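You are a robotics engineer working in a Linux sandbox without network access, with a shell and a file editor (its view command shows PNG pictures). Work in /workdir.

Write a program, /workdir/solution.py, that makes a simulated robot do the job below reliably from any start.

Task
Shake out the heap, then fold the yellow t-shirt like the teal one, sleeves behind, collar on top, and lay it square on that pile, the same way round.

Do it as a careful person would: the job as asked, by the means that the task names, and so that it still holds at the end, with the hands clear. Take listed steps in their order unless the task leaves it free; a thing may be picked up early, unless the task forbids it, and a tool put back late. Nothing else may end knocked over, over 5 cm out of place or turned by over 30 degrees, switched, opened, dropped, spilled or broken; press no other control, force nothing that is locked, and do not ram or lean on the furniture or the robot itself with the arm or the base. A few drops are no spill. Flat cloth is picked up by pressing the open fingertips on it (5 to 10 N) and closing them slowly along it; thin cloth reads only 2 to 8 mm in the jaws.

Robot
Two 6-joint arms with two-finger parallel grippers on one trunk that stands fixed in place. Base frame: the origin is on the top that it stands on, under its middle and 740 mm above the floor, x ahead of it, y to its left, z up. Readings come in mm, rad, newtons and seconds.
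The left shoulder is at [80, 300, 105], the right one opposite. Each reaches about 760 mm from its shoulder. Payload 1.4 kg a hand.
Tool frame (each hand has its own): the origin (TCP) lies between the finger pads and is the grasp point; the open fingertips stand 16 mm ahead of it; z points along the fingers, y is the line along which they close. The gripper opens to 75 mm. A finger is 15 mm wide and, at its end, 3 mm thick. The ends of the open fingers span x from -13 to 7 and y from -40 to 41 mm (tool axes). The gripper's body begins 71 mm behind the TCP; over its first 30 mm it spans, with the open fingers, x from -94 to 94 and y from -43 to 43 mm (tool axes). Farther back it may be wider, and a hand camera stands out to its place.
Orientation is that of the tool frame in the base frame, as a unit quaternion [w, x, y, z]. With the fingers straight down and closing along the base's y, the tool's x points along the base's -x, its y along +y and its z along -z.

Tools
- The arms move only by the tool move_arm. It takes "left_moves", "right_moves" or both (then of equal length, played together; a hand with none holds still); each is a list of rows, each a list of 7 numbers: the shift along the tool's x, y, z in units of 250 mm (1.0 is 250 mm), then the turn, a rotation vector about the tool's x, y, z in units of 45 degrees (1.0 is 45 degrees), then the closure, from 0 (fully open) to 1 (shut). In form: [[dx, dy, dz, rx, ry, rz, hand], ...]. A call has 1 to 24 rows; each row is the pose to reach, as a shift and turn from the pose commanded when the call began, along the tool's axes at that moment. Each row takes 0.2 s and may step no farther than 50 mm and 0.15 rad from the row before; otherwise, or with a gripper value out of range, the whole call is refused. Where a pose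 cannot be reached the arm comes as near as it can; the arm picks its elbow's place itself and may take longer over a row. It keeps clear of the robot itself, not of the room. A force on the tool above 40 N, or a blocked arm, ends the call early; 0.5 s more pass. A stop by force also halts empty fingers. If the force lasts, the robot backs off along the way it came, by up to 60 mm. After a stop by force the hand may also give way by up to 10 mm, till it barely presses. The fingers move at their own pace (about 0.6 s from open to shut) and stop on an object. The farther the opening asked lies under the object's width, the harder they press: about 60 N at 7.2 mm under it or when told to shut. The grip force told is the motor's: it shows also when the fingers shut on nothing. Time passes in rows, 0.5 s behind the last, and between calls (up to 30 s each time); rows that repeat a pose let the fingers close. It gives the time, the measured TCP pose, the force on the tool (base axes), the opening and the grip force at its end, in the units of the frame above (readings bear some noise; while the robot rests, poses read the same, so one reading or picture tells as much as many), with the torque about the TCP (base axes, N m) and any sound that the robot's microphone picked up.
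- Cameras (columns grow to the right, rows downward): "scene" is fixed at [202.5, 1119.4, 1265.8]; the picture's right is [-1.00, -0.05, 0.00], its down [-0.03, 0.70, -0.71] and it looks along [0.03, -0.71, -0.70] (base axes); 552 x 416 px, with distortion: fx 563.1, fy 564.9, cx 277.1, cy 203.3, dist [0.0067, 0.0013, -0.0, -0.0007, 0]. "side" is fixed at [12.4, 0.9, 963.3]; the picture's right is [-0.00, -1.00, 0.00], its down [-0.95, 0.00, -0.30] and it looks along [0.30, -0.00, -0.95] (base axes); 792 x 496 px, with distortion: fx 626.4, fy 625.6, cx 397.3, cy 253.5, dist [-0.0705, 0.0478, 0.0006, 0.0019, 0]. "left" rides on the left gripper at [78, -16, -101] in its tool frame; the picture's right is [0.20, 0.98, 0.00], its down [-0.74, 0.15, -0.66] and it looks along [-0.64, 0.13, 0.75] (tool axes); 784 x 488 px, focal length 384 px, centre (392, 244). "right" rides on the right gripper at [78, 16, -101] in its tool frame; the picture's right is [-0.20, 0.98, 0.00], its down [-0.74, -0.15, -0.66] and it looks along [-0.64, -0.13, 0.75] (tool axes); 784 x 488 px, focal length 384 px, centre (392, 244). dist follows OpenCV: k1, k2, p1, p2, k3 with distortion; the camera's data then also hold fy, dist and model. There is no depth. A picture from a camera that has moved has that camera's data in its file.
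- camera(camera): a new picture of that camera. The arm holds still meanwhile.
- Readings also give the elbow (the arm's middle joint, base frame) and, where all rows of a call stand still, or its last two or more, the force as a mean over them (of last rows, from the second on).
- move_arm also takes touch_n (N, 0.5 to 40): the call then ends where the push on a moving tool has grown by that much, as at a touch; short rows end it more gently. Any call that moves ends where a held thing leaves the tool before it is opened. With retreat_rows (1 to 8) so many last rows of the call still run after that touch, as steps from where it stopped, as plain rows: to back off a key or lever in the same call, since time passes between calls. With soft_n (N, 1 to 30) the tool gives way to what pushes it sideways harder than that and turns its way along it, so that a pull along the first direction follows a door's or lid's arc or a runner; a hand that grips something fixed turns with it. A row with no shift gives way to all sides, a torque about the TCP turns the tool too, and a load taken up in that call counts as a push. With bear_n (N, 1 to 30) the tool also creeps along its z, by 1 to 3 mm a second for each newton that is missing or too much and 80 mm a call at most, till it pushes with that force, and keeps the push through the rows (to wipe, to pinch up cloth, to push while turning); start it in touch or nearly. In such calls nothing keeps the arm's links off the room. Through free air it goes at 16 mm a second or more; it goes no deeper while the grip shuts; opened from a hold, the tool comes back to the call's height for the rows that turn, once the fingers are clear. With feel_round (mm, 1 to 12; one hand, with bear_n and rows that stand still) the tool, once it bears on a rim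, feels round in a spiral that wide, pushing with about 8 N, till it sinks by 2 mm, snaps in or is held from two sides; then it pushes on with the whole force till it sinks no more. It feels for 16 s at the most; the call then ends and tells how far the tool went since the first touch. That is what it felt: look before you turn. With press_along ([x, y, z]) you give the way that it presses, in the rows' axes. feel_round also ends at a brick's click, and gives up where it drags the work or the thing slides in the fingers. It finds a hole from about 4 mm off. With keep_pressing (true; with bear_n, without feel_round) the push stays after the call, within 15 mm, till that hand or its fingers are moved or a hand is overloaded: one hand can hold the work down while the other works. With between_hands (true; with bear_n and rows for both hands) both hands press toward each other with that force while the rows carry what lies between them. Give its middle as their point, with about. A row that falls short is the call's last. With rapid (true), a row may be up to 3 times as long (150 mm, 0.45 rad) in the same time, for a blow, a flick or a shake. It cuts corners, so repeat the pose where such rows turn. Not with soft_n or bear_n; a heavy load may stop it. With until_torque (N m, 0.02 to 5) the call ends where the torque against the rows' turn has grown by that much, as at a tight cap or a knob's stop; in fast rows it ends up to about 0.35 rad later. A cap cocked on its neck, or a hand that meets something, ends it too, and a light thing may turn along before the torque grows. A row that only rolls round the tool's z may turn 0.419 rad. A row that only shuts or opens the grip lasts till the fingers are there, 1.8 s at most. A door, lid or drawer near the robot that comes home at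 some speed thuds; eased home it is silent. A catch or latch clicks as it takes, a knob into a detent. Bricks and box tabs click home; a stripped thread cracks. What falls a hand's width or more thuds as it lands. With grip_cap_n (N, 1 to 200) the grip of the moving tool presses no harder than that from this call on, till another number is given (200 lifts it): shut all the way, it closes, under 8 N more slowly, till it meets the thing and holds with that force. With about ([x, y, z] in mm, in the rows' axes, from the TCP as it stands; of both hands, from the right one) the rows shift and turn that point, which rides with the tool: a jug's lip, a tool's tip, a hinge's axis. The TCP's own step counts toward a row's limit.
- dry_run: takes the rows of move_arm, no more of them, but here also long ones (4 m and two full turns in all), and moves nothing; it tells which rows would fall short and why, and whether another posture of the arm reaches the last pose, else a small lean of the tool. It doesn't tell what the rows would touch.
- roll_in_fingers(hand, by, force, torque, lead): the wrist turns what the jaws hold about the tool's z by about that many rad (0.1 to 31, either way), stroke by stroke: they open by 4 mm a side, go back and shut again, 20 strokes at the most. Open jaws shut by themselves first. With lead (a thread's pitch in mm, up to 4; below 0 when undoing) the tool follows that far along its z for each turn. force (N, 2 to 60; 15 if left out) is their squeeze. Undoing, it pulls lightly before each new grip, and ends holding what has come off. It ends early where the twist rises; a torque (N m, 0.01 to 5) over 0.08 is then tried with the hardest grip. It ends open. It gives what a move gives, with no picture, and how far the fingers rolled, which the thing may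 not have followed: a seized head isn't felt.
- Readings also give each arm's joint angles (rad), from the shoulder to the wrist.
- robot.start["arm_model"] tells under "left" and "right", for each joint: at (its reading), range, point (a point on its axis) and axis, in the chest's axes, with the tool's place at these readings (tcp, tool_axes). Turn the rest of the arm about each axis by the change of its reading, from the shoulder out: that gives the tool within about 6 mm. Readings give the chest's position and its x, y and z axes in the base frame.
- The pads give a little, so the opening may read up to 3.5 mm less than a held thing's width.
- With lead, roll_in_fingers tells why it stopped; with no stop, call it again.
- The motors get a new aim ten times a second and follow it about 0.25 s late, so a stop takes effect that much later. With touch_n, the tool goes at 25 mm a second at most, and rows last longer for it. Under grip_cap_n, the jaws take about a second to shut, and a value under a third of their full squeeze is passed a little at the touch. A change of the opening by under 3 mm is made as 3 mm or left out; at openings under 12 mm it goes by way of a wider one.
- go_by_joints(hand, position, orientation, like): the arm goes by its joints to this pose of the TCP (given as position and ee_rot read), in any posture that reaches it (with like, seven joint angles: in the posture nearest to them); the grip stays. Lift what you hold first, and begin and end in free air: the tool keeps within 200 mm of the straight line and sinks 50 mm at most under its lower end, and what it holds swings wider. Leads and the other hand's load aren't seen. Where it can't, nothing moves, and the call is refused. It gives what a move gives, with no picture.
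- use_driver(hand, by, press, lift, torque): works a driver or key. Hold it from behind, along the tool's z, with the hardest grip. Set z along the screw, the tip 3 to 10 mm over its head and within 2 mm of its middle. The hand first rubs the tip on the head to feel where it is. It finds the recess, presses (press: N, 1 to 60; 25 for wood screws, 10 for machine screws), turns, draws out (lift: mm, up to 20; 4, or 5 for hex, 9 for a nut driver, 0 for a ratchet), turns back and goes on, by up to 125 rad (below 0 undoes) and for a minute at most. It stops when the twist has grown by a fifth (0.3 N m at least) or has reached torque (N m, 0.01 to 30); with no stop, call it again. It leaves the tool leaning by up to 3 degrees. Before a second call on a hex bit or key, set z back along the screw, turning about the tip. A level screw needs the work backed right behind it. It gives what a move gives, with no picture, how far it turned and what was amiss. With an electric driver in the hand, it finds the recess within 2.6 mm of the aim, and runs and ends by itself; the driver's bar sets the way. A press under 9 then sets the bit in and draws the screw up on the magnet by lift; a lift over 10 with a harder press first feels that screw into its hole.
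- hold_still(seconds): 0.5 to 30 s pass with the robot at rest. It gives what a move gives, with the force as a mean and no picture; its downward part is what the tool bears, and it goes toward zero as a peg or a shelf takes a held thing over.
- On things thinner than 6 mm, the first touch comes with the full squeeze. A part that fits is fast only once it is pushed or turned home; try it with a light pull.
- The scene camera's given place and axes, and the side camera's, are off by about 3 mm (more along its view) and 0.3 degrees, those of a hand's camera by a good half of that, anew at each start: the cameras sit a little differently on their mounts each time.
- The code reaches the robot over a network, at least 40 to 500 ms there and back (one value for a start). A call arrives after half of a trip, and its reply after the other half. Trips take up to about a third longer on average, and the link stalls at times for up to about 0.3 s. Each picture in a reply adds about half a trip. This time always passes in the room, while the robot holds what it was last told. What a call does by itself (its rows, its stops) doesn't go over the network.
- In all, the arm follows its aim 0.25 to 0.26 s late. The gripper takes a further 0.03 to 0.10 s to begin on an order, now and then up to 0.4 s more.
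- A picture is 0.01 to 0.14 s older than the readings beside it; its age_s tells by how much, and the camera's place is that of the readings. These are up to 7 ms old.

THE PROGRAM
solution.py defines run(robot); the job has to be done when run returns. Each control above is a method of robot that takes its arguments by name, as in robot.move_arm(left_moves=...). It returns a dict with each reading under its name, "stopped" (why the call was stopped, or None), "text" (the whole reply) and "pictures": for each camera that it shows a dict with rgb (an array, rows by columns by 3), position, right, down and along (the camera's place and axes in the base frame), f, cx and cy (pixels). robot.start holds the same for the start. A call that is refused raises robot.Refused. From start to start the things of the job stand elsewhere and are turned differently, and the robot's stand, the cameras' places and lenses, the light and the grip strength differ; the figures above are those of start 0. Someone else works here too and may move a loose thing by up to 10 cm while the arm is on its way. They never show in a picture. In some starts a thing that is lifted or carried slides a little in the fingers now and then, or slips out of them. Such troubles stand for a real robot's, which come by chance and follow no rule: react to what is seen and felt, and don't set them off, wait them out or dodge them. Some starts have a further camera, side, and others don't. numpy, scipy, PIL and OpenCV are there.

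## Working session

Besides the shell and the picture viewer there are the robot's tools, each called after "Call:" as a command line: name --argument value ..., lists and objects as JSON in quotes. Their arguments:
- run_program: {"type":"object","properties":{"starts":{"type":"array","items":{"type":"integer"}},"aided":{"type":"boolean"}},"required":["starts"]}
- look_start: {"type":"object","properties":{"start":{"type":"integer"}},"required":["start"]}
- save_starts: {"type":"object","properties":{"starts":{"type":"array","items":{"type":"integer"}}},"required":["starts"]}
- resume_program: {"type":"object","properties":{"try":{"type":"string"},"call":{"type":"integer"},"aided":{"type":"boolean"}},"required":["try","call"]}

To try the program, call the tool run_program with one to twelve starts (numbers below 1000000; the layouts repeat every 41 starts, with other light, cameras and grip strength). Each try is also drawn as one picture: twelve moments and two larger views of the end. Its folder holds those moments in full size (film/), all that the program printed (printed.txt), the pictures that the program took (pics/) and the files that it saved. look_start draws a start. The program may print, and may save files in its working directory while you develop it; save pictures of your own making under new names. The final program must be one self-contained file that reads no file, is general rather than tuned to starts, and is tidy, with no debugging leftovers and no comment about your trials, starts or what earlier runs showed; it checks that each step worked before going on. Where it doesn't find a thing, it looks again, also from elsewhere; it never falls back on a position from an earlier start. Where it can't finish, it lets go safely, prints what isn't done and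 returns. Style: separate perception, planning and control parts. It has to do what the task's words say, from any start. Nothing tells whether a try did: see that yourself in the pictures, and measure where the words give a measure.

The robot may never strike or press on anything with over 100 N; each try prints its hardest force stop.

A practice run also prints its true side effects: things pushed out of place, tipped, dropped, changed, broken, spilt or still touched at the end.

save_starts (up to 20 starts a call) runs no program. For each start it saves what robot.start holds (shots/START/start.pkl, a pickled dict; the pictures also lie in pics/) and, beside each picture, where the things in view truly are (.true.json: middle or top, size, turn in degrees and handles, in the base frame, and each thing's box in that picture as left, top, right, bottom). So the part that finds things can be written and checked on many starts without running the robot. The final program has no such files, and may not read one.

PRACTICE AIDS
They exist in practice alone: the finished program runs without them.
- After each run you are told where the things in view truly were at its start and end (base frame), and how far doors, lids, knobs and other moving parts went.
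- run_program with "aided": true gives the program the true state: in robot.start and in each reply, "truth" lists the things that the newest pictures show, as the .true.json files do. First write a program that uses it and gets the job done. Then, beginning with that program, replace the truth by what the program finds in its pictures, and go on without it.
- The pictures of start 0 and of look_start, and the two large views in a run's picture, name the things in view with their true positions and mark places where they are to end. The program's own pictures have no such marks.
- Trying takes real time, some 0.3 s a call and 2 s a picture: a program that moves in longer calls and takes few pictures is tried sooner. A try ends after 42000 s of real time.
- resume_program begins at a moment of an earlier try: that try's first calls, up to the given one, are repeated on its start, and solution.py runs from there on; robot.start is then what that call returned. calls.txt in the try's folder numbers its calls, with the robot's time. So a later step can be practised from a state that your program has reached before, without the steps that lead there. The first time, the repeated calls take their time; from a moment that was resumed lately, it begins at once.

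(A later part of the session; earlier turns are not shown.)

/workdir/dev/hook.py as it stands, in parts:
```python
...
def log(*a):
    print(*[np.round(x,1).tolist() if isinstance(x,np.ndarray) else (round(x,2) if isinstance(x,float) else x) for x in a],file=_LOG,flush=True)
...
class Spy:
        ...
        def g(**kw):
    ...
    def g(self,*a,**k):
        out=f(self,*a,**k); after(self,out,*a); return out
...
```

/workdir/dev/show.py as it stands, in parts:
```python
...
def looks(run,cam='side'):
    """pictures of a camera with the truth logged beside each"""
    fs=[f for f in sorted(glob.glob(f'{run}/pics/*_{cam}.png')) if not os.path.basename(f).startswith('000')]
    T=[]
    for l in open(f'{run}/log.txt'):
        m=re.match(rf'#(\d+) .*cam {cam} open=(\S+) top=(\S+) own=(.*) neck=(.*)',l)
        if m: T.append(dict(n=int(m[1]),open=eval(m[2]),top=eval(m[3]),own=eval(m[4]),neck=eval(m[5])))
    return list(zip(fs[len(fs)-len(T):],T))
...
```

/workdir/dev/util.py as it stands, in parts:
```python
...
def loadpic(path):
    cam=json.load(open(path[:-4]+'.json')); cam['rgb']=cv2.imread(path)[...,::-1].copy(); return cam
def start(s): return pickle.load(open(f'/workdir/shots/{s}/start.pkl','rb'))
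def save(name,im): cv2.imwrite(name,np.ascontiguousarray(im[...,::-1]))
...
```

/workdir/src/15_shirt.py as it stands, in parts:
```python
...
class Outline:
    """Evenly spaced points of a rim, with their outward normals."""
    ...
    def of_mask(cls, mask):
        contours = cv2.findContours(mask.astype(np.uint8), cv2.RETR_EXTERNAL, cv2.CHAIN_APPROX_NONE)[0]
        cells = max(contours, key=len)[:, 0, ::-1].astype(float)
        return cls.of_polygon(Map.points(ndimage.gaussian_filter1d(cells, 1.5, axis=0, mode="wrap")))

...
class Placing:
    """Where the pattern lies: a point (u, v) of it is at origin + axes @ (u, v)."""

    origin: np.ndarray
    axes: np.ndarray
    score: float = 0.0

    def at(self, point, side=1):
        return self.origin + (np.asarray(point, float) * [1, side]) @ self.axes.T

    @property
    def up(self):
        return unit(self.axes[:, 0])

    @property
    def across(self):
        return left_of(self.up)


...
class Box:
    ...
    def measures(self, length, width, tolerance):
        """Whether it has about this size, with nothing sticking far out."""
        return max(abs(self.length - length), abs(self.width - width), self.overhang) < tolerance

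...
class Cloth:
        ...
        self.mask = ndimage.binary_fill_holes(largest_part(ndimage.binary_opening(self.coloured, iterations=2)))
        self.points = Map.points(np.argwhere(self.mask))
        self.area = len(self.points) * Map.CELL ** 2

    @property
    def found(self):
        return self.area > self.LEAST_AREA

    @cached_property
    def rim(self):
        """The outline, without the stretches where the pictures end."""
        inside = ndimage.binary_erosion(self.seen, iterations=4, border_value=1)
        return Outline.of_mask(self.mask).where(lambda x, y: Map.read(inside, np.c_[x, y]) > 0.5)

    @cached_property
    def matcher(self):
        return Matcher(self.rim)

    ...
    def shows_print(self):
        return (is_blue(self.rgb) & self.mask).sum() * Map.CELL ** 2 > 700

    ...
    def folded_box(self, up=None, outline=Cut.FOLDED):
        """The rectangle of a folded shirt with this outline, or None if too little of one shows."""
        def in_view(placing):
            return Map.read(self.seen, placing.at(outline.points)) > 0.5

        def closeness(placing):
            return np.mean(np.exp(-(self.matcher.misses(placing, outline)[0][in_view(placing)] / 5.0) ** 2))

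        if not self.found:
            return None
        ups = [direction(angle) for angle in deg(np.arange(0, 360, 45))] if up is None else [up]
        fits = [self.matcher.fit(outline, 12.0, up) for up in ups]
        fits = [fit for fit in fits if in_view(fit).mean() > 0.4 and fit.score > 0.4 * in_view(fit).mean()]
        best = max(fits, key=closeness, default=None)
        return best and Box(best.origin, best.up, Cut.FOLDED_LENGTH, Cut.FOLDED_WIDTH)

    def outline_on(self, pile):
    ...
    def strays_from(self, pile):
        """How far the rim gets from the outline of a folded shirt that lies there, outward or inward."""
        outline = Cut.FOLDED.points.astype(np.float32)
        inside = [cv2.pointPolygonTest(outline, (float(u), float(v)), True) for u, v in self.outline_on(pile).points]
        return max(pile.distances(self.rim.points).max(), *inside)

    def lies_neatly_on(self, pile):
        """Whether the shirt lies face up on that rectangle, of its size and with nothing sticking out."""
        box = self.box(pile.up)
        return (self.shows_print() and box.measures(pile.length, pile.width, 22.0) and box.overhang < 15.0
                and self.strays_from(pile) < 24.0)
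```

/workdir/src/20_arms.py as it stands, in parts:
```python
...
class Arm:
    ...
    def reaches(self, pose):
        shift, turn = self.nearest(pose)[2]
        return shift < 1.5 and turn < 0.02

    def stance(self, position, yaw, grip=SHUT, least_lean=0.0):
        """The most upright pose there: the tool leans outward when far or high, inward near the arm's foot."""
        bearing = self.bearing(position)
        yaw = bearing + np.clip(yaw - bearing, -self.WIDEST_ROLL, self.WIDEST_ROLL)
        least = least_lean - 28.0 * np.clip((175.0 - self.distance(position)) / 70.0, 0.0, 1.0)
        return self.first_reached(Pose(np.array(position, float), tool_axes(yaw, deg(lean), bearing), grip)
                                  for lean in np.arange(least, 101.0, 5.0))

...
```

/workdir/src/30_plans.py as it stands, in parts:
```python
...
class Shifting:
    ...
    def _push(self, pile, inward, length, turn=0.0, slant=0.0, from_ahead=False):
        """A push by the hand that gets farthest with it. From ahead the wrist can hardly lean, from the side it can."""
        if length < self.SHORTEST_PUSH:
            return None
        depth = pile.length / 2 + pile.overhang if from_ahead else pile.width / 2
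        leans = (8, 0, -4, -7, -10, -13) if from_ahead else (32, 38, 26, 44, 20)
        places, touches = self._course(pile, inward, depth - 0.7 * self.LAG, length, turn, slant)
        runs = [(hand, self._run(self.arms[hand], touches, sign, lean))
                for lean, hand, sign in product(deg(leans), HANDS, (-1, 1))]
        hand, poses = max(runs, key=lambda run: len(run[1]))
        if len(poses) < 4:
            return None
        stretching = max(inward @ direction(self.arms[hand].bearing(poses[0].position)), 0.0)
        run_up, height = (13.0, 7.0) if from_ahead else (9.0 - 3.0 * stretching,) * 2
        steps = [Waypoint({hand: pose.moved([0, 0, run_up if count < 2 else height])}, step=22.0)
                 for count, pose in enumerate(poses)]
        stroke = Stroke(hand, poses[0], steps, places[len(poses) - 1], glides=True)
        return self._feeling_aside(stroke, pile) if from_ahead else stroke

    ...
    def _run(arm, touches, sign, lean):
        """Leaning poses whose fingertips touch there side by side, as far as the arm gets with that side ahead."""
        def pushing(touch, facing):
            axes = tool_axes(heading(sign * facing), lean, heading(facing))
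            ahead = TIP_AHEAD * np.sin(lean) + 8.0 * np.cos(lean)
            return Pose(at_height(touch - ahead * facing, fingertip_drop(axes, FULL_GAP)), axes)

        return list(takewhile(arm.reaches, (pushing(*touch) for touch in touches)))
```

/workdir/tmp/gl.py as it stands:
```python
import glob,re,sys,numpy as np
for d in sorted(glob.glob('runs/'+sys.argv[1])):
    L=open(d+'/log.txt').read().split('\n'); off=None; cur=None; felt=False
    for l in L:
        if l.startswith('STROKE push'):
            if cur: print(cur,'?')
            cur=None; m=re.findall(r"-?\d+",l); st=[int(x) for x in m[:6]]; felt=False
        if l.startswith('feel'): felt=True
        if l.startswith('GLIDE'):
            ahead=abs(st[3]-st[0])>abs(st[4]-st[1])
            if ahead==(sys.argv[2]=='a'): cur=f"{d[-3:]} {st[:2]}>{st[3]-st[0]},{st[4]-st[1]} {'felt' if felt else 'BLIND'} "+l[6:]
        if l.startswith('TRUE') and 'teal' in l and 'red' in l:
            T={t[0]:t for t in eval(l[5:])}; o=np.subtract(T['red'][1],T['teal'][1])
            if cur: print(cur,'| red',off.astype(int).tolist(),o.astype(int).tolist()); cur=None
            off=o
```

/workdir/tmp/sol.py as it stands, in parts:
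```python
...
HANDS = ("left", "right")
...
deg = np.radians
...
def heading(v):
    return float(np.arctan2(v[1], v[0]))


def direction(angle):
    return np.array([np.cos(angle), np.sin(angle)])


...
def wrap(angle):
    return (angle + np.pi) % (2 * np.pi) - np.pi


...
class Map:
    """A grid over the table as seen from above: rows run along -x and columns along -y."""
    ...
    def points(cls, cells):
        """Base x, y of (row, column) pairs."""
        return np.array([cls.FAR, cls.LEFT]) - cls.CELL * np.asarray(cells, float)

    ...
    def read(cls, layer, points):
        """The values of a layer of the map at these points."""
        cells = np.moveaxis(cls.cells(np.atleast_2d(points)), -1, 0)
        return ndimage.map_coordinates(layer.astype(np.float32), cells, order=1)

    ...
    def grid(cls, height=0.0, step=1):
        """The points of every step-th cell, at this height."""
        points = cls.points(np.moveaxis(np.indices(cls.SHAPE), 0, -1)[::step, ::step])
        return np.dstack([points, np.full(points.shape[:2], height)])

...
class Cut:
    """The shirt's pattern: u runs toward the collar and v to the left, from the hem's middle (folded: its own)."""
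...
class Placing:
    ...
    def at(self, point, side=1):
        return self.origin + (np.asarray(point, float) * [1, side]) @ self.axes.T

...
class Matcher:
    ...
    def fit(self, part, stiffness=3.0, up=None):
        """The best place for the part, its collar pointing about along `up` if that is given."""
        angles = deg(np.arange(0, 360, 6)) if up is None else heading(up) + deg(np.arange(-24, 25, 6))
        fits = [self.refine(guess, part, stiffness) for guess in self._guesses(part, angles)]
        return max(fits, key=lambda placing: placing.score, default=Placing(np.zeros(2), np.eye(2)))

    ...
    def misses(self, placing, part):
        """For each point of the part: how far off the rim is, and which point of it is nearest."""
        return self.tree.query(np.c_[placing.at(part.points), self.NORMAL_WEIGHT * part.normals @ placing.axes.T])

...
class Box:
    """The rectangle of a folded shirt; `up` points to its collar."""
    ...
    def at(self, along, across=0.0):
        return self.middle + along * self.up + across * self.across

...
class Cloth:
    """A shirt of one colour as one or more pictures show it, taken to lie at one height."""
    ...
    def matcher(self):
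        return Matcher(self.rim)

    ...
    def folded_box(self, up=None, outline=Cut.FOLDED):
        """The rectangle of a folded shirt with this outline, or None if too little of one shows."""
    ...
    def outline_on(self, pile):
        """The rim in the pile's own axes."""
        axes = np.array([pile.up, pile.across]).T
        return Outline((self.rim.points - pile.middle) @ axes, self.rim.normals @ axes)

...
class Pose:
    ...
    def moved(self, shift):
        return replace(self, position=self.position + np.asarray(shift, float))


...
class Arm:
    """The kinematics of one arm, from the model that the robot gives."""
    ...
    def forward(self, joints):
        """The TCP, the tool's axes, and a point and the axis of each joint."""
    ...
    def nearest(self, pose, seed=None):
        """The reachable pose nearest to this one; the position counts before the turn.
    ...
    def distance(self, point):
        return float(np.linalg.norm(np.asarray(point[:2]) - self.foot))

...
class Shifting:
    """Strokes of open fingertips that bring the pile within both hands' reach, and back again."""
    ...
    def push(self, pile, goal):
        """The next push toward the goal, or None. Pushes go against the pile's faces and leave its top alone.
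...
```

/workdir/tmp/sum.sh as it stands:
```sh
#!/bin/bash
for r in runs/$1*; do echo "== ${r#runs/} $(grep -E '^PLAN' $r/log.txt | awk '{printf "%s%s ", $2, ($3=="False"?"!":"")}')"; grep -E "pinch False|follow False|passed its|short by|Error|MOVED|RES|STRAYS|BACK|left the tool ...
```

View /workdir/tmp/a.png

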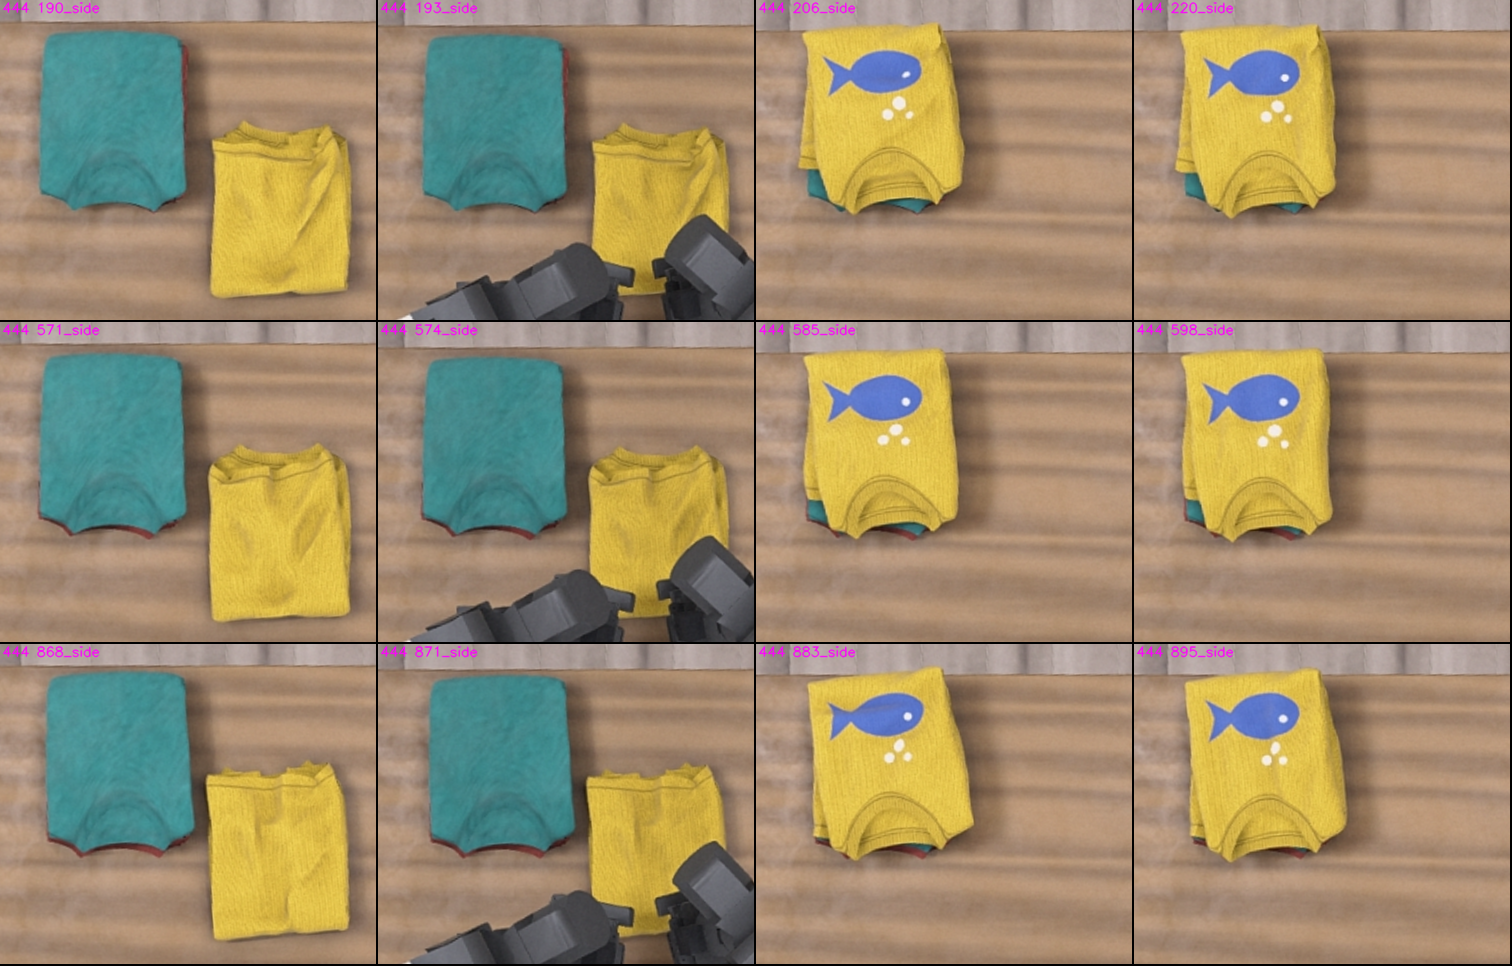

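```bash
cd /workdir && python3 - <<'E'
import glob,re,numpy as np
R=[]
for d in sorted(glob.glob('runs/06[4568]*')):
    for l in open(d+'/log.txt'):
        if l.startswith('STRAYS'):
            v=[float(x) for x in re.findall(r'-?\d+\.?\d*',l)]; R.append(v); print(d[-12:],l.strip()[7:]) if v[0]>19 else 0
R=np.array(R); print(len(R)); print(np.round(R.mean(0),1),np.round(R.std(0),1)); print(np.percentile(R[:,0],[10,50,75,90,100]))
E
python3 tmp/gl.py "068*" a | cut -c1-200
```

```text
064_start148 25.18 pile (381, 158, 5) edges [-7.0, 10.0, -9.0, 20.0]
064_start149 19.54 pile (386, 170, 0) edges [16.0, 7.0, 10.0, 5.0]
065_start162 22.55 pile (390, 171, 0) edges [21.0, 2.0, 5.0, -2.0]
066_start179 19.47 pile (390, 168, 0) edges [8.0, 6.0, 2.0, 4.0]
068_start444 26.61 pile (397, 155, 0) edges [-1.0, 9.0, -5.0, 10.0]
068_start444 24.74 pile (396, 155, 0) edges [-1.0, 5.0, -3.0, 13.0]
55
[ 12.6 393.1 162.3   1.5   4.2   3.1   1.6   5.3] [4.6 5.6 5.7 2.5 6.2 4.1 4.6 4.1]
[ 7.814 12.11  14.145 18.566 26.61 ]
982 [389, 288]>-50,0 felt l -2 lean 4 5 of 5 15/-2 7/1 7/1 7/2 7/1 14/-0 | red [0, -6] [0, -7]
259 [353, 270]>-57,-3 felt l -5 lean 8 5 of 5 15/-2 5/1 6/0 7/1 7/0 16/-0 | red [2, -7] [1, -8]
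428 [372, 274]>-112,-8 felt l -3 lean 0 7 of 7 17/2 4/0 3/1 5/1 7/1 8/0 10/-0 16/0 | red [-1, -10] [-2, -11]
428 [267, 512]>-45,4 felt l 1 lean 8 5 of 5 20/1 2/0 5/0 7/0 7/1 13/-0 | red [-2, -3] [-2, -5]
431 [360, 265]>-98,-6 felt l 0 lean 0 7 of 7 15/-1 1/0 6/2 6/1 9/1 9/0 8/0 14/0 | red [0, -11] [-1, -10]
434 [344, 276]>-80,-2 felt l -3 lean 8 6 of 6 16/-0 4/-0 7/0 6/1 7/0 8/-0 16/-1 | red [1, -13] [0, -13]
434 [310, 394]>-29,12 felt l 0 lean 8 5 of 5 20/0 4/0 6/1 6/1 6/0 14/-1 | red [-3, -18] [-3, -18]
439 [368, 249]>-96,-1 felt l 0 lean 4 7 of 7 22/1 1/-0 6/1 6/2 7/-0 8/1 9/0 14/-1 | red [-1, -7] [-1, -6]
443 [354, 266]>-94,-4 felt l 0 lean 0 7 of 7 21/0 3/1 3/0 5/1 7/1 8/1 8/-0 16/0 | red [-1, -6] [-3, -6]
443 [242, 556]>-37,-3 felt l 1 lean 8 5 of 5 16/-0 3/0 6/2 6/1 6/-0 16/0 | red [-5, -12] [-5, -11]
444 [369, 280]>-111,-6 felt l -4 lean 0 7 of 7 17/-1 3/0 6/1 7/1 7/2 7/1 8/0 16/-1 | red [-9, -12] [-4, -10]
444 [294, 550]>-59,14 felt l -3 lean 8 6 of 6 16/-1 1/1 6/-0 6/0 6/-1 7/-0 18/-0 | red [-6, -6] [-5, -5]
445 [366, 247]>-108,-3 felt l -1 lean 0 7 of 7 18/-1 5/1 7/1 7/2 7/1 8/1 8/2 14/-0 | red [-3, -8] [-1, -9]
445 [284, 514]>-65,10 felt l 0 lean 8 6 of 6 17/-1 4/-1 6/1 7/1 6/-0 7/0 15/-0 | red [-4, -3] [-2, -3]
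447 [350, 277]>-87,-6 felt l -3 lean 8 6 of 6 16/-0 3/0 7/-0 6/-0 7/0 9/1 17/-1 | red [-3, -1] [-4, -2]
450 [365, 245]>-103,-4 felt l 2 lean 0 7 of 7 16/-1 4/0 7/1 9/0 8/1 7/1 6/0 13/-1 | red [-4, -4] [-3, -4]
450 [256, 487]>-22,0 felt l 1 lean 8 4 of 4 18/-1 5/0 5/0 6/0 15/-0 | red [-3, -3] [-4, -5]
829 [384, 242]>-50,-1 felt l 1 lean 4 5 of 5 19/0 3/1 4/1 5/1 7/0 15/-1 | red [2, -5] [2, -5]
```

```bash
cd /workdir && python3 tmp/gl.py "068*" s | cut -c1-200
```

```text
982 [409, 165]>-32,116 felt r -1 lean 38 8 of 8 5/-1 12/-1 9/1 9/2 9/2 9/-1 10/1 10/-0 4/1 | red [3, 0] [0, -6]
982 [336, 289]>-1,31 felt l 0 lean 32 5 of 5 6/-0 8/1 8/0 16/-0 18/5 16/0 | red [0, -7] [-1, -15]
259 [395, 163]>-64,104 felt r -6 lean 32 8 of 8 2/-1 15/-1 11/-0 12/1 12/-0 12/0 12/1 14/1 8/1 | red [2, -4] [2, -7]
259 [293, 269]>-26,141 felt l -3 lean 32 7 of 8 5/-1 9/1 10/2 13/2 15/4 17/7 17/9 11/0 | red [1, -8] [2, -16]
259 [281, 375]>-51,133 felt l -4 lean 32 7 of 8 4/-2 10/-1 10/1 13/3 15/6 16/6 17/9 8/0 | red [2, -16] [5, -11]
259 [251, 481]>-33,47 felt l -4 lean 32 5 of 5 3/-1 9/-0 9/1 12/2 14/5 14/-0 | red [5, -11] [7, -5]
428 [398, 163]>-64,104 felt r -5 lean 32 6 of 8 4/-2 15/-0 11/-1 12/-0 14/1 17/3 17/4 | red [2, 1] [0, -8]
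428 [382, 226]>-32,50 felt r -4 lean 38 5 of 5 2/-1 17/-1 12/-1 17/3 20/2 18/4 | red [0, -8] [-1, -10]
428 [263, 263]>-22,139 felt l 2 lean 32 7 of 8 5/-1 8/-1 9/1 13/3 15/4 16/5 17/11 11/0 | red [-2, -11] [-1, -8]
428 [260, 369]>-17,139 felt l 1 lean 32 8 of 8 5/-1 9/0 10/1 13/3 14/6 16/7 16/9 16/7 3/-0 | red [-1, -8] [-2, -3]
428 [228, 517]>-3,45 felt l 1 lean 32 5 of 5 7/-2 9/0 7/-0 5/-0 8/0 9/-1 | red [-2, -5] [-2, -6]
431 [409, 170]>-70,92 felt r -2 lean 38 7 of 7 9/-1 12/-2 9/-1 3/2 4/3 4/0 5/-1 5/-1 | red [2, -6] [0, -11]
431 [263, 266]>23,109 felt l 2 lean 32 5 of 7 4/-1 9/-0 10/2 13/4 14/5 18/7 | red [-1, -10] [-2, -17]
434 [389, 158]>-69,107 felt r -2 lean 32 8 of 8 4/-2 12/-0 10/-0 12/-1 12/1 12/0 13/3 16/2 8/1 | red [2, -9] [1, -13]
434 [264, 276]>17,130 felt l 2 lean 32 8 of 8 5/-1 10/-0 11/2 14/4 15/8 16/11 15/11 15/13 5/-1 | red [0, -13] [-3, -18]
439 [394, 161]>-64,106 felt r -4 lean 32 7 of 8 3/-1 12/-0 9/-1 10/1 12/0 15/-0 17/1 17/4 | red [1, -10] [-1, -7]
439 [274, 250]>-18,141 felt l 3 lean 32 7 of 8 4/-1 9/-0 9/-0 12/2 14/4 16/6 17/8 10/0 | red [-1, -6] [-2, -15]
439 [267, 357]>-42,126 felt l 1 lean 32 7 of 8 4/-2 9/0 10/1 12/2 14/4 16/5 17/10 8/-1 | red [-2, -15] [0, -16]
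439 [244, 459]>-14,26 felt l 0 lean 32 5 of 5 4/-2 9/-0 10/2 10/2 12/3 16/0 | red [0, -16] [1, -12]
443 [390, 163]>-63,105 felt r -2 lean 32 8 of 8 4/-0 13/-1 9/-0 10/0 12/2 15/2 16/2 18/4 18/4 | red [0, -5] [-1, -6]
443 [263, 262]>-22,139 felt l 3 lean 32 8 of 8 4/-0 8/-1 9/0 12/1 14/5 16/5 17/9 16/12 7/-0 | red [-3, -6] [-3, -9]
443 [256, 401]>-35,136 felt l 2 lean 32 8 of 8 5/-2 10/-1 10/2 12/3 13/3 14/5 15/8 15/8 5/0 | red [-3, -9] [-5, -12]
444 [401, 147]>-74,116 felt r -4 lean 32 6 of 8 3/1 14/1 11/-0 12/1 15/2 17/3 17/4 | red [-3, 4] [-7, -9]
444 [381, 222]>-34,53 felt r -3 lean 38 6 of 6 2/-2 17/-0 11/0 13/1 15/3 17/3 15/4 | red [-7, -9] [-9, -12]
444 [264, 273]>-22,139 felt l 0 lean 32 8 of 8 4/-1 9/0 10/1 13/2 14/5 15/9 16/9 15/12 6/-1 | red [-4, -10] [-5, -3]
444 [272, 408]>-1,130 felt l 0 lean 32 8 of 8 6/-1 9/0 9/0 11/0 12/3 13/3 14/5 15/4 7/-1 | red [-5, -3] [-6, -6]
445 [395, 155]>-68,111 felt r -4 lean 32 7 of 8 2/-1 16/0 11/-1 12/-1 14/2 16/1 18/3 18/4 | red [2, -1] [-3, -8]
445 [263, 242]>-21,139 felt l 3 lean 32 8 of 8 4/-2 9/-0 10/0 13/2 14/5 16/6 17/10 16/11 8/-0 | red [-1, -9] [-3, -3]
445 [266, 378]>-7,133 felt l 3 lean 32 8 of 8 5/-0 10/-0 11/1 12/3 14/3 15/4 15/6 16/8 4/-1 | red [-3, -3] [-4, -3]
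447 [395, 164]>-61,104 felt r -5 lean 32 8 of 8 2/-0 14/-0 9/-1 11/1 10/1 10/-1 10/1 10/0 5/2 | red [1, -9] [-3, -1]
447 [265, 272]>-24,139 felt l 0 lean 32 8 of 8 6/-0 9/-0 9/-1 12/1 13/2 14/4 15/7 15/9 7/0 | red [-4, -2] [-2, -12]
447 [250, 412]>-47,122 felt l -1 lean 32 8 of 8 5/0 10/0 11/2 13/3 14/3 15/6 15/7 15/10 5/0 | red [-2, -12] [-2, -10]
450 [394, 155]>-67,111 felt r -1 lean 32 7 of 8 2/-0 14/-0 11/-0 11/0 14/3 16/3 18/2 19/4 | red [2, 3] [-4, -4]
450 [267, 240]>-25,38 felt l 3 lean 32 5 of 5 9/0 7/0 9/2 11/2 12/4 14/0 | red [-3, -4] [-5, -6]
450 [253, 278]>-14,139 felt l 3 lean 32 8 of 8 6/-1 10/-1 10/1 11/2 13/4 14/5 15/8 15/10 7/-1 | red [-5, -6] [-4, -3]
450 [257, 419]>-10,64 felt l 2 lean 32 6 of 6 7/-0 9/-1 9/2 11/1 12/4 13/4 11/-0 | red [-4, -3] [-3, -3]
829 [402, 167]>-59,102 felt r -2 lean 38 6 of 7 5/-0 14/-0 9/1 11/1 14/2 17/3 14/1 | red [-9, 13] [2, -5]
829 [334, 244]>-43,113 felt l 1 lean 32 6 of 8 3/-1 4/0 9/1 12/-0 15/0 17/4 14/-1 | red [2, -5] [3, -6]
829 [331, 310]>-35,47 felt l 1 lean 26 5 of 5 5/-2 7/1 7/0 7/-1 8/-1 20/-0 | red [3, -6] [6, 0]
```

```bash
cd /workdir && grep -H "leant on" runs/0[56]*/log.txt | sed -E 's/real [0-9]+ move_arm//; s/runs.//; s/\/log.txt//; s/stopped in row.*measured one//' | cut -c1-220 | awk -F: '{c[$1]++; if(c[$1]<=2) print}' | tail -30; grep -c "robot's body" runs/06*/log.txt | grep -v ":0"; grep -il "leant" runs/067*/*.txt
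```

```text
068_start431:#322 t=748.0  n=3 | l [176, 240, 182] gap 75.0/0 F [2, 2, 2]  the left forearm leant on something, up to 23 N
068_start431:#323 t=751.9  n=16 | l [210, -107, 204] gap 75.0/0 F [0, 3, -2] | r [193, -541, 234] gap 75.0/0 F [0, 1, 0]  the left forearm leant on something, up to 5 N
runs/061_start172/log.txt:1
runs/065_start155/log.txt:1
runs/065_start156/log.txt:3
runs/068_start431/log.txt:8
```

```bash
cd /workdir && cat > tmp/elb.py <<'E'
import sys,pickle,re,glob; sys.path[:0]=['/workdir/tmp','/workdir/dev']
from sol import *
st=pickle.load(open('/workdir/shots/0/start.pkl','rb')); chest=np.array(st['chest position'])
arms={h:Arm(st['arm_model'][h],chest) for h in HANDS}; S=Shifting(arms)
def B(x,y,a): return Box(np.array([x,y],float),-direction(deg(a)),229,189)
rows=[]
for d in sorted(glob.glob('runs/06[4568]*')):
    for l in open(d+'/log.txt'):
        m=re.match(r"STROKE push from (\(.*?\)) to \(.*?\) goal (\(.*?\))",l)
        if not m: continue
        s=S.push(B(*eval(m[1])),B(*eval(m[2])))
        if s is None: continue
        a=arms[s.hand]; P=[w.poses[s.hand] for w in s.way]; P+=[P[0].moved([0,0,115]),P[-1].moved([0,0,115])]
        J=[a.nearest(p)[0] for p in P]; F=[a.forward(j)[2] for j in J]
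        rows.append((round(min(f[2][0] for f in F)),round(min(a.distance(f[3]) for f in F)),round(min(a.distance(p.position) for p in P)),round(max(j[2] for j in J),2),round(min(j[1] for j in J),2),d[-12:],m[1],s.hand[0]))
rows=sorted(set(rows)); print(len(rows), 'elbow x, wrist dist, tcp dist, elbow joint, shoulder')
for r in rows[:14]: print(r)
print()
for r in sorted(rows,key=lambda r:r[1])[:10]: print(r)
print(arms['left'].low,arms['left'].high)
E
python3 tmp/elb.py
```

```text
236 elbow x, wrist dist, tcp dist, elbow joint, shoulder
(-115, 72, 125, np.float64(2.76), np.float64(-0.85), '068_start431', '(283, 340, -33)', 'l')
(-65, 66, 138, np.float64(2.83), np.float64(-0.85), '068_start431', '(263, 266, 1)', 'l')
(-39, 152, 191, np.float64(2.7), np.float64(-0.47), '064_start141', '(242, 414, 6)', 'l')
(-32, 149, 192, np.float64(2.71), np.float64(-0.45), '066_start182', '(219, 530, -9)', 'l')
(-25, 165, 191, np.float64(2.66), np.float64(-0.42), '068_start428', '(228, 517, -4)', 'l')
(-15, 176, 206, np.float64(2.62), np.float64(-0.37), '065_start157', '(271, 411, -7)', 'l')
(-6, 185, 209, np.float64(2.59), np.float64(-0.33), '066_start184', '(276, 392, -9)', 'l')
(-3, 188, 208, np.float64(2.58), np.float64(-0.32), '068_start444', '(272, 408, -8)', 'l')
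(-2, 189, 202, np.float64(2.57), np.float64(-0.32), '066_start182', '(257, 378, -4)', 'l')
(1, 192, 204, np.float64(2.56), np.float64(-0.31), '068_start428', '(260, 369, 0)', 'l')
(8, 199, 211, np.float64(2.54), np.float64(-0.28), '065_start158', '(270, 359, -2)', 'l')
(11, 202, 210, np.float64(2.53), np.float64(-0.26), '068_start445', '(266, 378, -6)', 'l')
(12, 191, 176, np.float64(2.57), np.float64(-0.31), '068_start434', '(264, 276, 2)', 'l')
(31, 220, 211, np.float64(2.46), np.float64(-0.19), '068_start450', '(257, 419, 0)', 'l')

(-65, 66, 138, np.float64(2.83), np.float64(-0.85), '068_start431', '(263, 266, 1)', 'l')
(-115, 72, 125, np.float64(2.76), np.float64(-0.85), '068_start431', '(283, 340, -33)', 'l')
(-32, 149, 192, np.float64(2.71), np.float64(-0.45), '066_start182', '(219, 530, -9)', 'l')
(-39, 152, 191, np.float64(2.7), np.float64(-0.47), '064_start141', '(242, 414, 6)', 'l')
(-25, 165, 191, np.float64(2.66), np.float64(-0.42), '068_start428', '(228, 517, -4)', 'l')
(-15, 176, 206, np.float64(2.62), np.float64(-0.37), '065_start157', '(271, 411, -7)', 'l')
(-6, 185, 209, np.float64(2.59), np.float64(-0.33), '066_start184', '(276, 392, -9)', 'l')
(-3, 188, 208, np.float64(2.58), np.float64(-0.32), '068_start444', '(272, 408, -8)', 'l')
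(-2, 189, 202, np.float64(2.57), np.float64(-0.32), '066_start182', '(257, 378, -4)', 'l')
(12, 191, 176, np.float64(2.57), np.float64(-0.31), '068_start434', '(264, 276, 2)', 'l')
[-2.48309 -1.43589  0.62    -1.48589  0.33491 -1.99949] [2.91942 1.95949 2.95433 1.48589 2.80669 1.99949]
```

```bash
cd /workdir && for r in 061_start172 065_start155 065_start156; do grep -E "^(PLAN|STROKE)|robot's body" runs/$r/log.txt | grep -B1 "robot's body" | sed -E 's/real [0-9]+ move_arm//' | cut -c1-330; done
```

```text
STROKE push from (296, 399, -13) to ('l', 304, 417, -23) goal (304, 418, -21)
#132 t=256.7  n=3 | l [209, 320, 69] gap 74.9/0 F [0, 1, -1]  left hand out of reach, approached as far as the arm can: row 2 (row 2: the arm would meet the robot's body; short by 33.0 mm and 0.017 rad)
PLAN ends True {'left': ([183.0, 183.0], 62, 0), 'right': ([502.0, -137.0], 62, 10)}
#60 t=139.2  n=7 | l [193, 195, 34] gap 16.7/0 F [1, -1, 0] | r [197, -270, 28] gap 15.5/0 F [1, 2, 0]  right hand out of reach, approached as far as the arm can: row 5 (row 5: the arm would meet the robot's body; short by 5.0 mm and 0.0 rad)
PLAN half True {'left': ([137.0, 70.0], -107, 28), 'right': ([124.0, -81.0], 97, 28)}
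#108 t=240.5  n=8 | l [138, 54, 25] gap 45.9/0 F [0, 5, 17] | r [123, -82, 22] gap 47.0/0 F [0, -2, 8]  right hand out of reach, approached as far as the arm can: row 8 (row 8: the arm would meet the robot's body; short by 7.0 mm and 0.0 rad)
PLAN half True {'left': ([138.0, 70.0], -107, 28), 'right': ([122.0, -82.0], 97, 28)}
#119 t=259.8  n=8 | l [136, 55, 25] gap 45.9/1 F [-1, 6, 17] | r [121, -84, 22] gap 47.0/1 F [-1, -3, 7]  right hand out of reach, approached as far as the arm can: row 8 (row 8: the arm would meet the robot's body; short by 8.0 mm and 0.0 rad)
PLAN half True {'left': ([138.0, 71.0], -107, 28), 'right': ([122.0, -82.0], 97, 28)}
#130 t=278.9  n=8 | l [138, 56, 25] gap 45.9/0 F [0, 5, 18] | r [121, -85, 22] gap 47.0/0 F [-1, -3, 9]  right hand out of reach, approached as far as the arm can: row 8 (row 8: the arm would meet the robot's body; short by 7.0 mm and 0.0 rad)
```

```bash
cd /workdir && cat > tmp/cut1.py <<'E'
import sys,os,re; sys.path[:0]=['/workdir/tmp','/workdir/dev']
from sol import *
from util import loadpic
import glob
from multiprocessing import Pool
def ld(f):
    p=loadpic(f)
    for k in ('position','right','down','along'): p[k]=np.array(p[k],float)
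    return p
def best(c,ups,outline=Cut.FOLDED):
    inv=lambda p: Map.read(c.seen,p.at(outline.points))>0.5
    clo=lambda p: np.mean(np.exp(-(c.matcher.misses(p,outline)[0][inv(p)]/5.0)**2)) if inv(p).any() else 0
    fits=[c.matcher.fit(outline,12.0,u) for u in ups]
    b=max(fits,key=clo); return b,inv(b).mean(),clo(b)
def one(d):
    F=sorted(glob.glob(d+'/pics/*_side.png'),key=lambda f:int(os.path.basename(f).split('_')[0]))[1:]
    k=0; T=None; out=[]; rng=np.random.default_rng(int(d.split('start')[1]))
    for l in open(d+'/log.txt'):
        if 'cam side' in l: k+=1
        if l.startswith('TRUE') and 'teal' in l: T=[t for t in eval(l[5:]) if t[0]=='teal'][0]
        if l.startswith('pile') and T: break
    else: return []
    P=[ld(F[k-2]),ld(F[k-1])]; c0=Cloth(P,is_teal,36.); g=Map.grid()[...,:2]
    for j in range(7):
        c=copy(c0); c.__dict__.pop('rim',None); c.__dict__.pop('matcher',None)
        if j:
            n=direction(deg(rng.uniform(70,160))); keep=(g-np.array(T[1]))@n<rng.uniform(-50,70)
            c.seen=c0.seen&keep; c.mask=c0.mask&keep; c.points=Map.points(np.argwhere(c.mask)); c.area=len(c.points)*2.25
        if not c.found: continue
        b,iv,cl=best(c,[direction(a) for a in deg(np.arange(0,360,45))])
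        out.append((j,iv,b.score/max(iv,.01),cl,np.linalg.norm(b.origin-T[1]),abs(np.degrees(wrap(heading(-b.up)-deg(T[2]))))))
    return out
with Pool(8) as P: R=np.array(sum(P.map(one,sorted(glob.glob('/workdir/runs/06[0-68]*'))),[]))
np.save('/workdir/tmp/cut1.npy',R)
print('real views: in view',np.percentile(R[R[:,0]==0,1],[0,5,10,20,30,50,75]).round(2),len(R[R[:,0]==0]))
for lo,hi in ((0,.35),(.35,.4),(.4,.45),(.45,.5),(.5,.55),(.55,.6),(.6,.7),(.7,.85),(.85,1.1)):
    r=R[(R[:,1]>=lo)&(R[:,1]<hi)]; bad=r[:,5]>20; g=r[~bad]
    if len(g): print(lo,hi,len(r),'wrong',bad.sum(),'err',np.percentile(g[:,4],[50,95,100]).round(0),np.percentile(g[:,5],[50,95,100]).round(0),'ratio good',np.percentile(g[:,2],[0,5,50]).round(2),'bad',r[bad,2].round(2)[:6])
E
python3 tmp/cut1.py
```

```text
real views: in view [0.31 0.32 0.51 0.67 0.77 1.   1.  ] 93
0 0.35 62 wrong 7 err [2. 4. 6.] [0. 1. 2.] ratio good [0.93 0.93 0.98] bad [1.   1.   1.   1.   1.04 1.05]
0.35 0.4 72 wrong 1 err [3. 6. 7.] [1. 1. 2.] ratio good [0.99 0.99 1.  ] bad [1.01]
0.4 0.45 61 wrong 0 err [2. 6. 8.] [1. 2. 2.] ratio good [0.99 0.99 1.  ] bad []
0.45 0.5 86 wrong 0 err [4. 6. 6.] [1. 1. 1.] ratio good [0.97 0.99 1.  ] bad []
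0.5 0.55 72 wrong 0 err [3. 6. 8.] [1. 2. 2.] ratio good [0.98 0.99 1.  ] bad []
0.55 0.6 81 wrong 0 err [3. 6. 8.] [1. 1. 2.] ratio good [0.97 0.99 1.  ] bad []
0.6 0.7 109 wrong 0 err [3. 5. 7.] [1. 1. 2.] ratio good [0.98 0.98 1.  ] bad []
0.7 0.85 43 wrong 0 err [3. 5. 8.] [1. 2. 2.] ratio good [0.96 0.98 0.99] bad []
0.85 1.1 63 wrong 0 err [3. 5. 6.] [1. 2. 2.] ratio good [0.85 0.99 1.  ] bad []
```

```bash
cd /workdir && python3 - <<'E'
def sub(path, old, new):
    s=open(path).read(); assert s.count(old)==1,(path,old,s.count(old)); open(path,'w').write(s.replace(old,new))
sub('src/15_shirt.py','''        """The rectangle of a folded shirt with this outline, or None if too little of one shows."""
        def in_view(placing):
            return Map.read(self.seen, placing.at(outline.points)) > 0.5

        def closeness(placing):
            return np.mean(np.exp(-(self.matcher.misses(placing, outline)[0][in_view(placing)] / 5.0) ** 2))

        if not self.found:
            return None
        ups = [direction(angle) for angle in deg(np.arange(0, 360, 45))] if up is None else [up]
        fits = [self.matcher.fit(outline, 12.0, up) for up in ups]
        fits = [fit for fit in fits if in_view(fit).mean() > 0.4 and fit.score > 0.4 * in_view(fit).mean()]
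        best = max(fits, key=closeness, default=None)
        return best and Box(best.origin, best.up, Cut.FOLDED_LENGTH, Cut.FOLDED_WIDTH)
''','''        """The rectangle of a folded shirt with this outline, or None if too little of one shows to be sure of it."""
        def misses_in_view(placing):
            return self.matcher.misses(placing, outline)[0][Map.read(self.seen, placing.at(outline.points)) > 0.5]

        def closeness(placing):
            misses = misses_in_view(placing)
            return np.exp(-(misses / 5.0) ** 2).sum() / (len(misses) + 1)

        if not self.found:
            return None
        ups = [direction(angle) for angle in deg(np.arange(0, 360, 45))] if up is None else [up]
        best = max((self.matcher.fit(outline, 12.0, up) for up in ups), key=closeness)
        misses = misses_in_view(best)
        if len(misses) < 0.5 * len(outline.points) or np.mean(misses < 9.0) < 0.5:
            return None
        return Box(best.origin, best.up, Cut.FOLDED_LENGTH, Cut.FOLDED_WIDTH)
''')
sub('src/15_shirt.py','''    @cached_property
    def matcher(self):''','''    @property
    def is_cut_off(self):
        return len(self.rim.points) < 0.9 * len(Outline.of_mask(self.mask).points)

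    @cached_property
    def matcher(self):''')
sub('src/15_shirt.py','''        """Whether the shirt lies face up on that rectangle, of its size and with nothing sticking out."""
        box = self.box(pile.up)
        return (self.shows_print() and box.measures(pile.length, pile.width, 22.0) and box.overhang < 15.0
                and self.strays_from(pile) < 24.0)
''','''        """Whether what shows of the shirt lies face up on that rectangle, of its size, with nothing sticking out."""
        box = self.box(pile.up)
        return (self.shows_print() and (self.is_cut_off or box.measures(pile.length, pile.width, 22.0))
                and box.overhang < 15.0 and self.strays_from(pile) < 24.0)
''')
sub('src/20_arms.py','''    def stance(self, position''','''    def has_room(self, pose):
        """Whether it reaches the pose with the wrist clear of its foot, and so the elbow clear of what's behind."""
        wrist = self.forward(self.nearest(pose)[0])[2][3]
        return self.reaches(pose) and self.distance(wrist) > 145.0

    def stance(self, position''')
sub('src/30_plans.py','takewhile(arm.reaches,','takewhile(arm.has_room,')
sub('src/30_plans.py','''(13.0, 7.0) if from_ahead else (9.0 - 3.0 * stretching,) * 2''','''(13.0, 7.0) if from_ahead else np.array([9.0, 6.0]) - 3.0 * stretching''')
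E
cat src/*.py > tmp/sol.py; awk 'length>120' tmp/sol.py; grep -A12 "^pile None" runs/068*/log.txt | grep -c . ; python3 - <<'E'
import glob,re,numpy as np
for d in sorted(glob.glob('/workdir/runs/068*')):
    L=open(d+'/log.txt').read().split('\n'); out=[]; none=False; sc=[]; T=None
    for l in L:
        if l.startswith('fit FOLDED'): sc.append(float(l.split()[2]))
        if l.startswith('TRUE') and 'teal' in l: T=[t for t in eval(l[5:]) if t[0]=='teal'][0]
        if l.startswith('pile'):
            if l.startswith('pile None'): none=True; T=None
            else:
                out.append(('H' if none else 's')+str(max(sc))); none=False
            sc=[]
    print(d[-12:],*out)
E
python3 tmp/elb.py | head -8
```

```text
307
235 elbow x, wrist dist, tcp dist, elbow joint, shoulder
(-39, 152, 191, np.float64(2.7), np.float64(-0.47), '064_start141', '(242, 414, 6)', 'l')
(-32, 149, 192, np.float64(2.72), np.float64(-0.45), '066_start182', '(219, 530, -9)', 'l')
(-25, 165, 191, np.float64(2.67), np.float64(-0.42), '068_start428', '(228, 517, -4)', 'l')
(-15, 176, 206, np.float64(2.62), np.float64(-0.37), '065_start157', '(271, 411, -7)', 'l')
(-5, 185, 209, np.float64(2.59), np.float64(-0.33), '066_start184', '(276, 392, -9)', 'l')
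(-3, 188, 208, np.float64(2.58), np.float64(-0.32), '068_start444', '(272, 408, -8)', 'l')
(-1, 189, 202, np.float64(2.58), np.float64(-0.31), '066_start182', '(257, 378, -4)', 'l')Traceback (most recent call last):
  File "<stdin>", line 10, in <module>
ValueError: max() iterable argument is empty
```

```bash
cd /workdir && python3 - <<'E'
import glob,re,numpy as np
for d in sorted(glob.glob('/workdir/runs/068*')):
    L=open(d+'/log.txt').read().split('\n'); out=[]; none=False; sc=[]; T=None
    for l in L:
        if l.startswith('fit FOLDED'): sc.append(float(l.split()[2]))
        if l.startswith('fit None'): sc.append(-float(l.split()[2]))
        if l.startswith('pile'):
            if l.startswith('pile None'): none=True; T=None
            else:
                s=max(sc,key=abs); out.append(('H' if none else 's')+('t' if s>0 else 'y')+str(abs(s))); none=False
            sc=[]
    print(d[-12:],*out)
E
```

```text
_start104982 st0.93 st1.0 st1.0 sy1.0 sy1.0 sy0.9 sy0.9
8_start26259 st0.5 st1.0 sy0.98 sy0.98 sy1.0 sy0.66 sy0.49 sy0.49
068_start428 st1.0 st1.0 sy1.0 sy1.0 sy1.0 sy1.0 sy1.0 sy1.0 sy1.0 sy1.0
068_start431 st0.38 st0.43 st0.43 st0.43 st0.85 st1.0 st1.0 st1.0 st1.0 st1.0 sy0.94 sy0.64 sy0.52 sy0.52 sy0.52 sy0.52 sy0.52 sy0.52 sy0.52 sy0.52 sy0.52
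068_start434 st1.0 st1.0 sy0.96 sy0.93 sy0.94 sy0.93 sy0.91
068_start439 st0.66 st1.0 sy1.0 sy1.0 sy1.0 sy0.71 sy0.62 sy0.62
068_start443 Ht1.0 st1.0 sy1.0 sy1.0 sy0.74 Hy1.0 Hy1.0 Hy0.99
068_start444 Ht0.97 st1.0 st1.0 Ht0.93 Ht0.95 st1.0 st1.0 Ht0.93 Ht0.94 st1.0 sy1.0 sy1.0 sy1.0 sy0.72 Hy1.0 Hy0.98 Hy0.97
068_start445 st0.65 st1.0 sy0.97 sy0.97 sy1.0 sy0.63 sy0.62 sy0.62
068_start447 st1.0 st1.0 sy1.0 sy1.0 sy1.0 sy1.0 sy1.0
068_start450 st1.0 st1.0 sy1.0 sy1.0 sy1.0 sy1.0 sy1.0 sy1.0 sy1.0
068_start829 Ht0.92 st0.68 st0.68 st0.69 Ht0.91 Ht0.93 st0.67 st0.69 st0.7 Ht0.93 Ht0.92 st0.67 st0.68 st0.69 Ht0.91 Ht1.0 st0.68 st0.68 sy0.72 sy0.7 Hy1.0 Hy1.0 Hy1.0
```

```bash
cd /workdir && cat > tmp/cut2.py <<'E'
import sys,os,re; sys.path[:0]=['/workdir/tmp','/workdir/dev']
from sol import *
from util import loadpic
import glob,time
from multiprocessing import Pool
def ld(f):
    p=loadpic(f)
    for k in ('position','right','down','along'): p[k]=np.array(p[k],float)
    return p
def one(d):
    F=sorted(glob.glob(d+'/pics/*_side.png'),key=lambda f:int(os.path.basename(f).split('_')[0]))[1:]
    k=0; out=[]; rng=np.random.default_rng(int(d.split('start')[1])); outline=None; looks=[]; none=False
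    for l in open(d+'/log.txt'):
        if 'cam side' in l: k+=1
        m=re.match(r'STRAYS \S+ pile \((\S+), (\S+), (\S+)\)',l)
        if m:
            x,y,a=map(float,m.groups()); outline=Cloth([ld(F[k-2]),ld(F[k-1])],is_yellow,58.).outline_on(Box(np.array([x,y]),-direction(deg(a)),229,189)); looks=[]
        m=re.match(r'pile mid \[(\S+), (\S+)\] up (\S+)',l)
        if m and not none: looks.append((k,list(map(float,m.groups()))))
        if l.startswith('pile'): none=l.startswith('pile None')
    if outline is None: return []
    g=Map.grid()[...,:2]
    for k,(x,y,a) in looks[-3:-1]:
        c0=Cloth([ld(F[k-2]),ld(F[k-1])],is_yellow,58.)
        for j in range(4):
            c=copy(c0); c.__dict__.pop('rim',None); c.__dict__.pop('matcher',None)
            if j:
                n=direction(deg(rng.uniform(70,160))); keep=(g-np.array([x,y]))@n<rng.uniform(-20,70)
                c.seen=c0.seen&keep; c.mask=c0.mask&keep; c.points=Map.points(np.argwhere(c.mask)); c.area=len(c.points)*2.25
            t=time.process_time(); b=c.folded_box(None,outline); t=time.process_time()-t
            out.append((j,b is not None,0 if b is None else np.linalg.norm(b.middle-[x,y]),0 if b is None else abs(np.degrees(wrap(heading(b.up)-deg(a)))),t))
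    return out
with Pool(8) as P: R=np.array(sum(P.map(one,sorted(glob.glob('/workdir/runs/06[4568]*'))),[]))
print(len(R),R[:,1].mean(),'wrong',(R[:,3]>15).sum(),np.percentile(R[R[:,1]>0][:,2:],[50,95,99,100],axis=0).round(1)); print(R[R[:,3]>15].round())
E
python3 tmp/cut2.py
```

```text
360 0.8222222222222222 wrong 0 [[0.8 0.4 0.1]
 [3.1 1.5 0.1]
 [4.3 2.6 0.1]
 [4.9 3.2 0.1]]
[]
```

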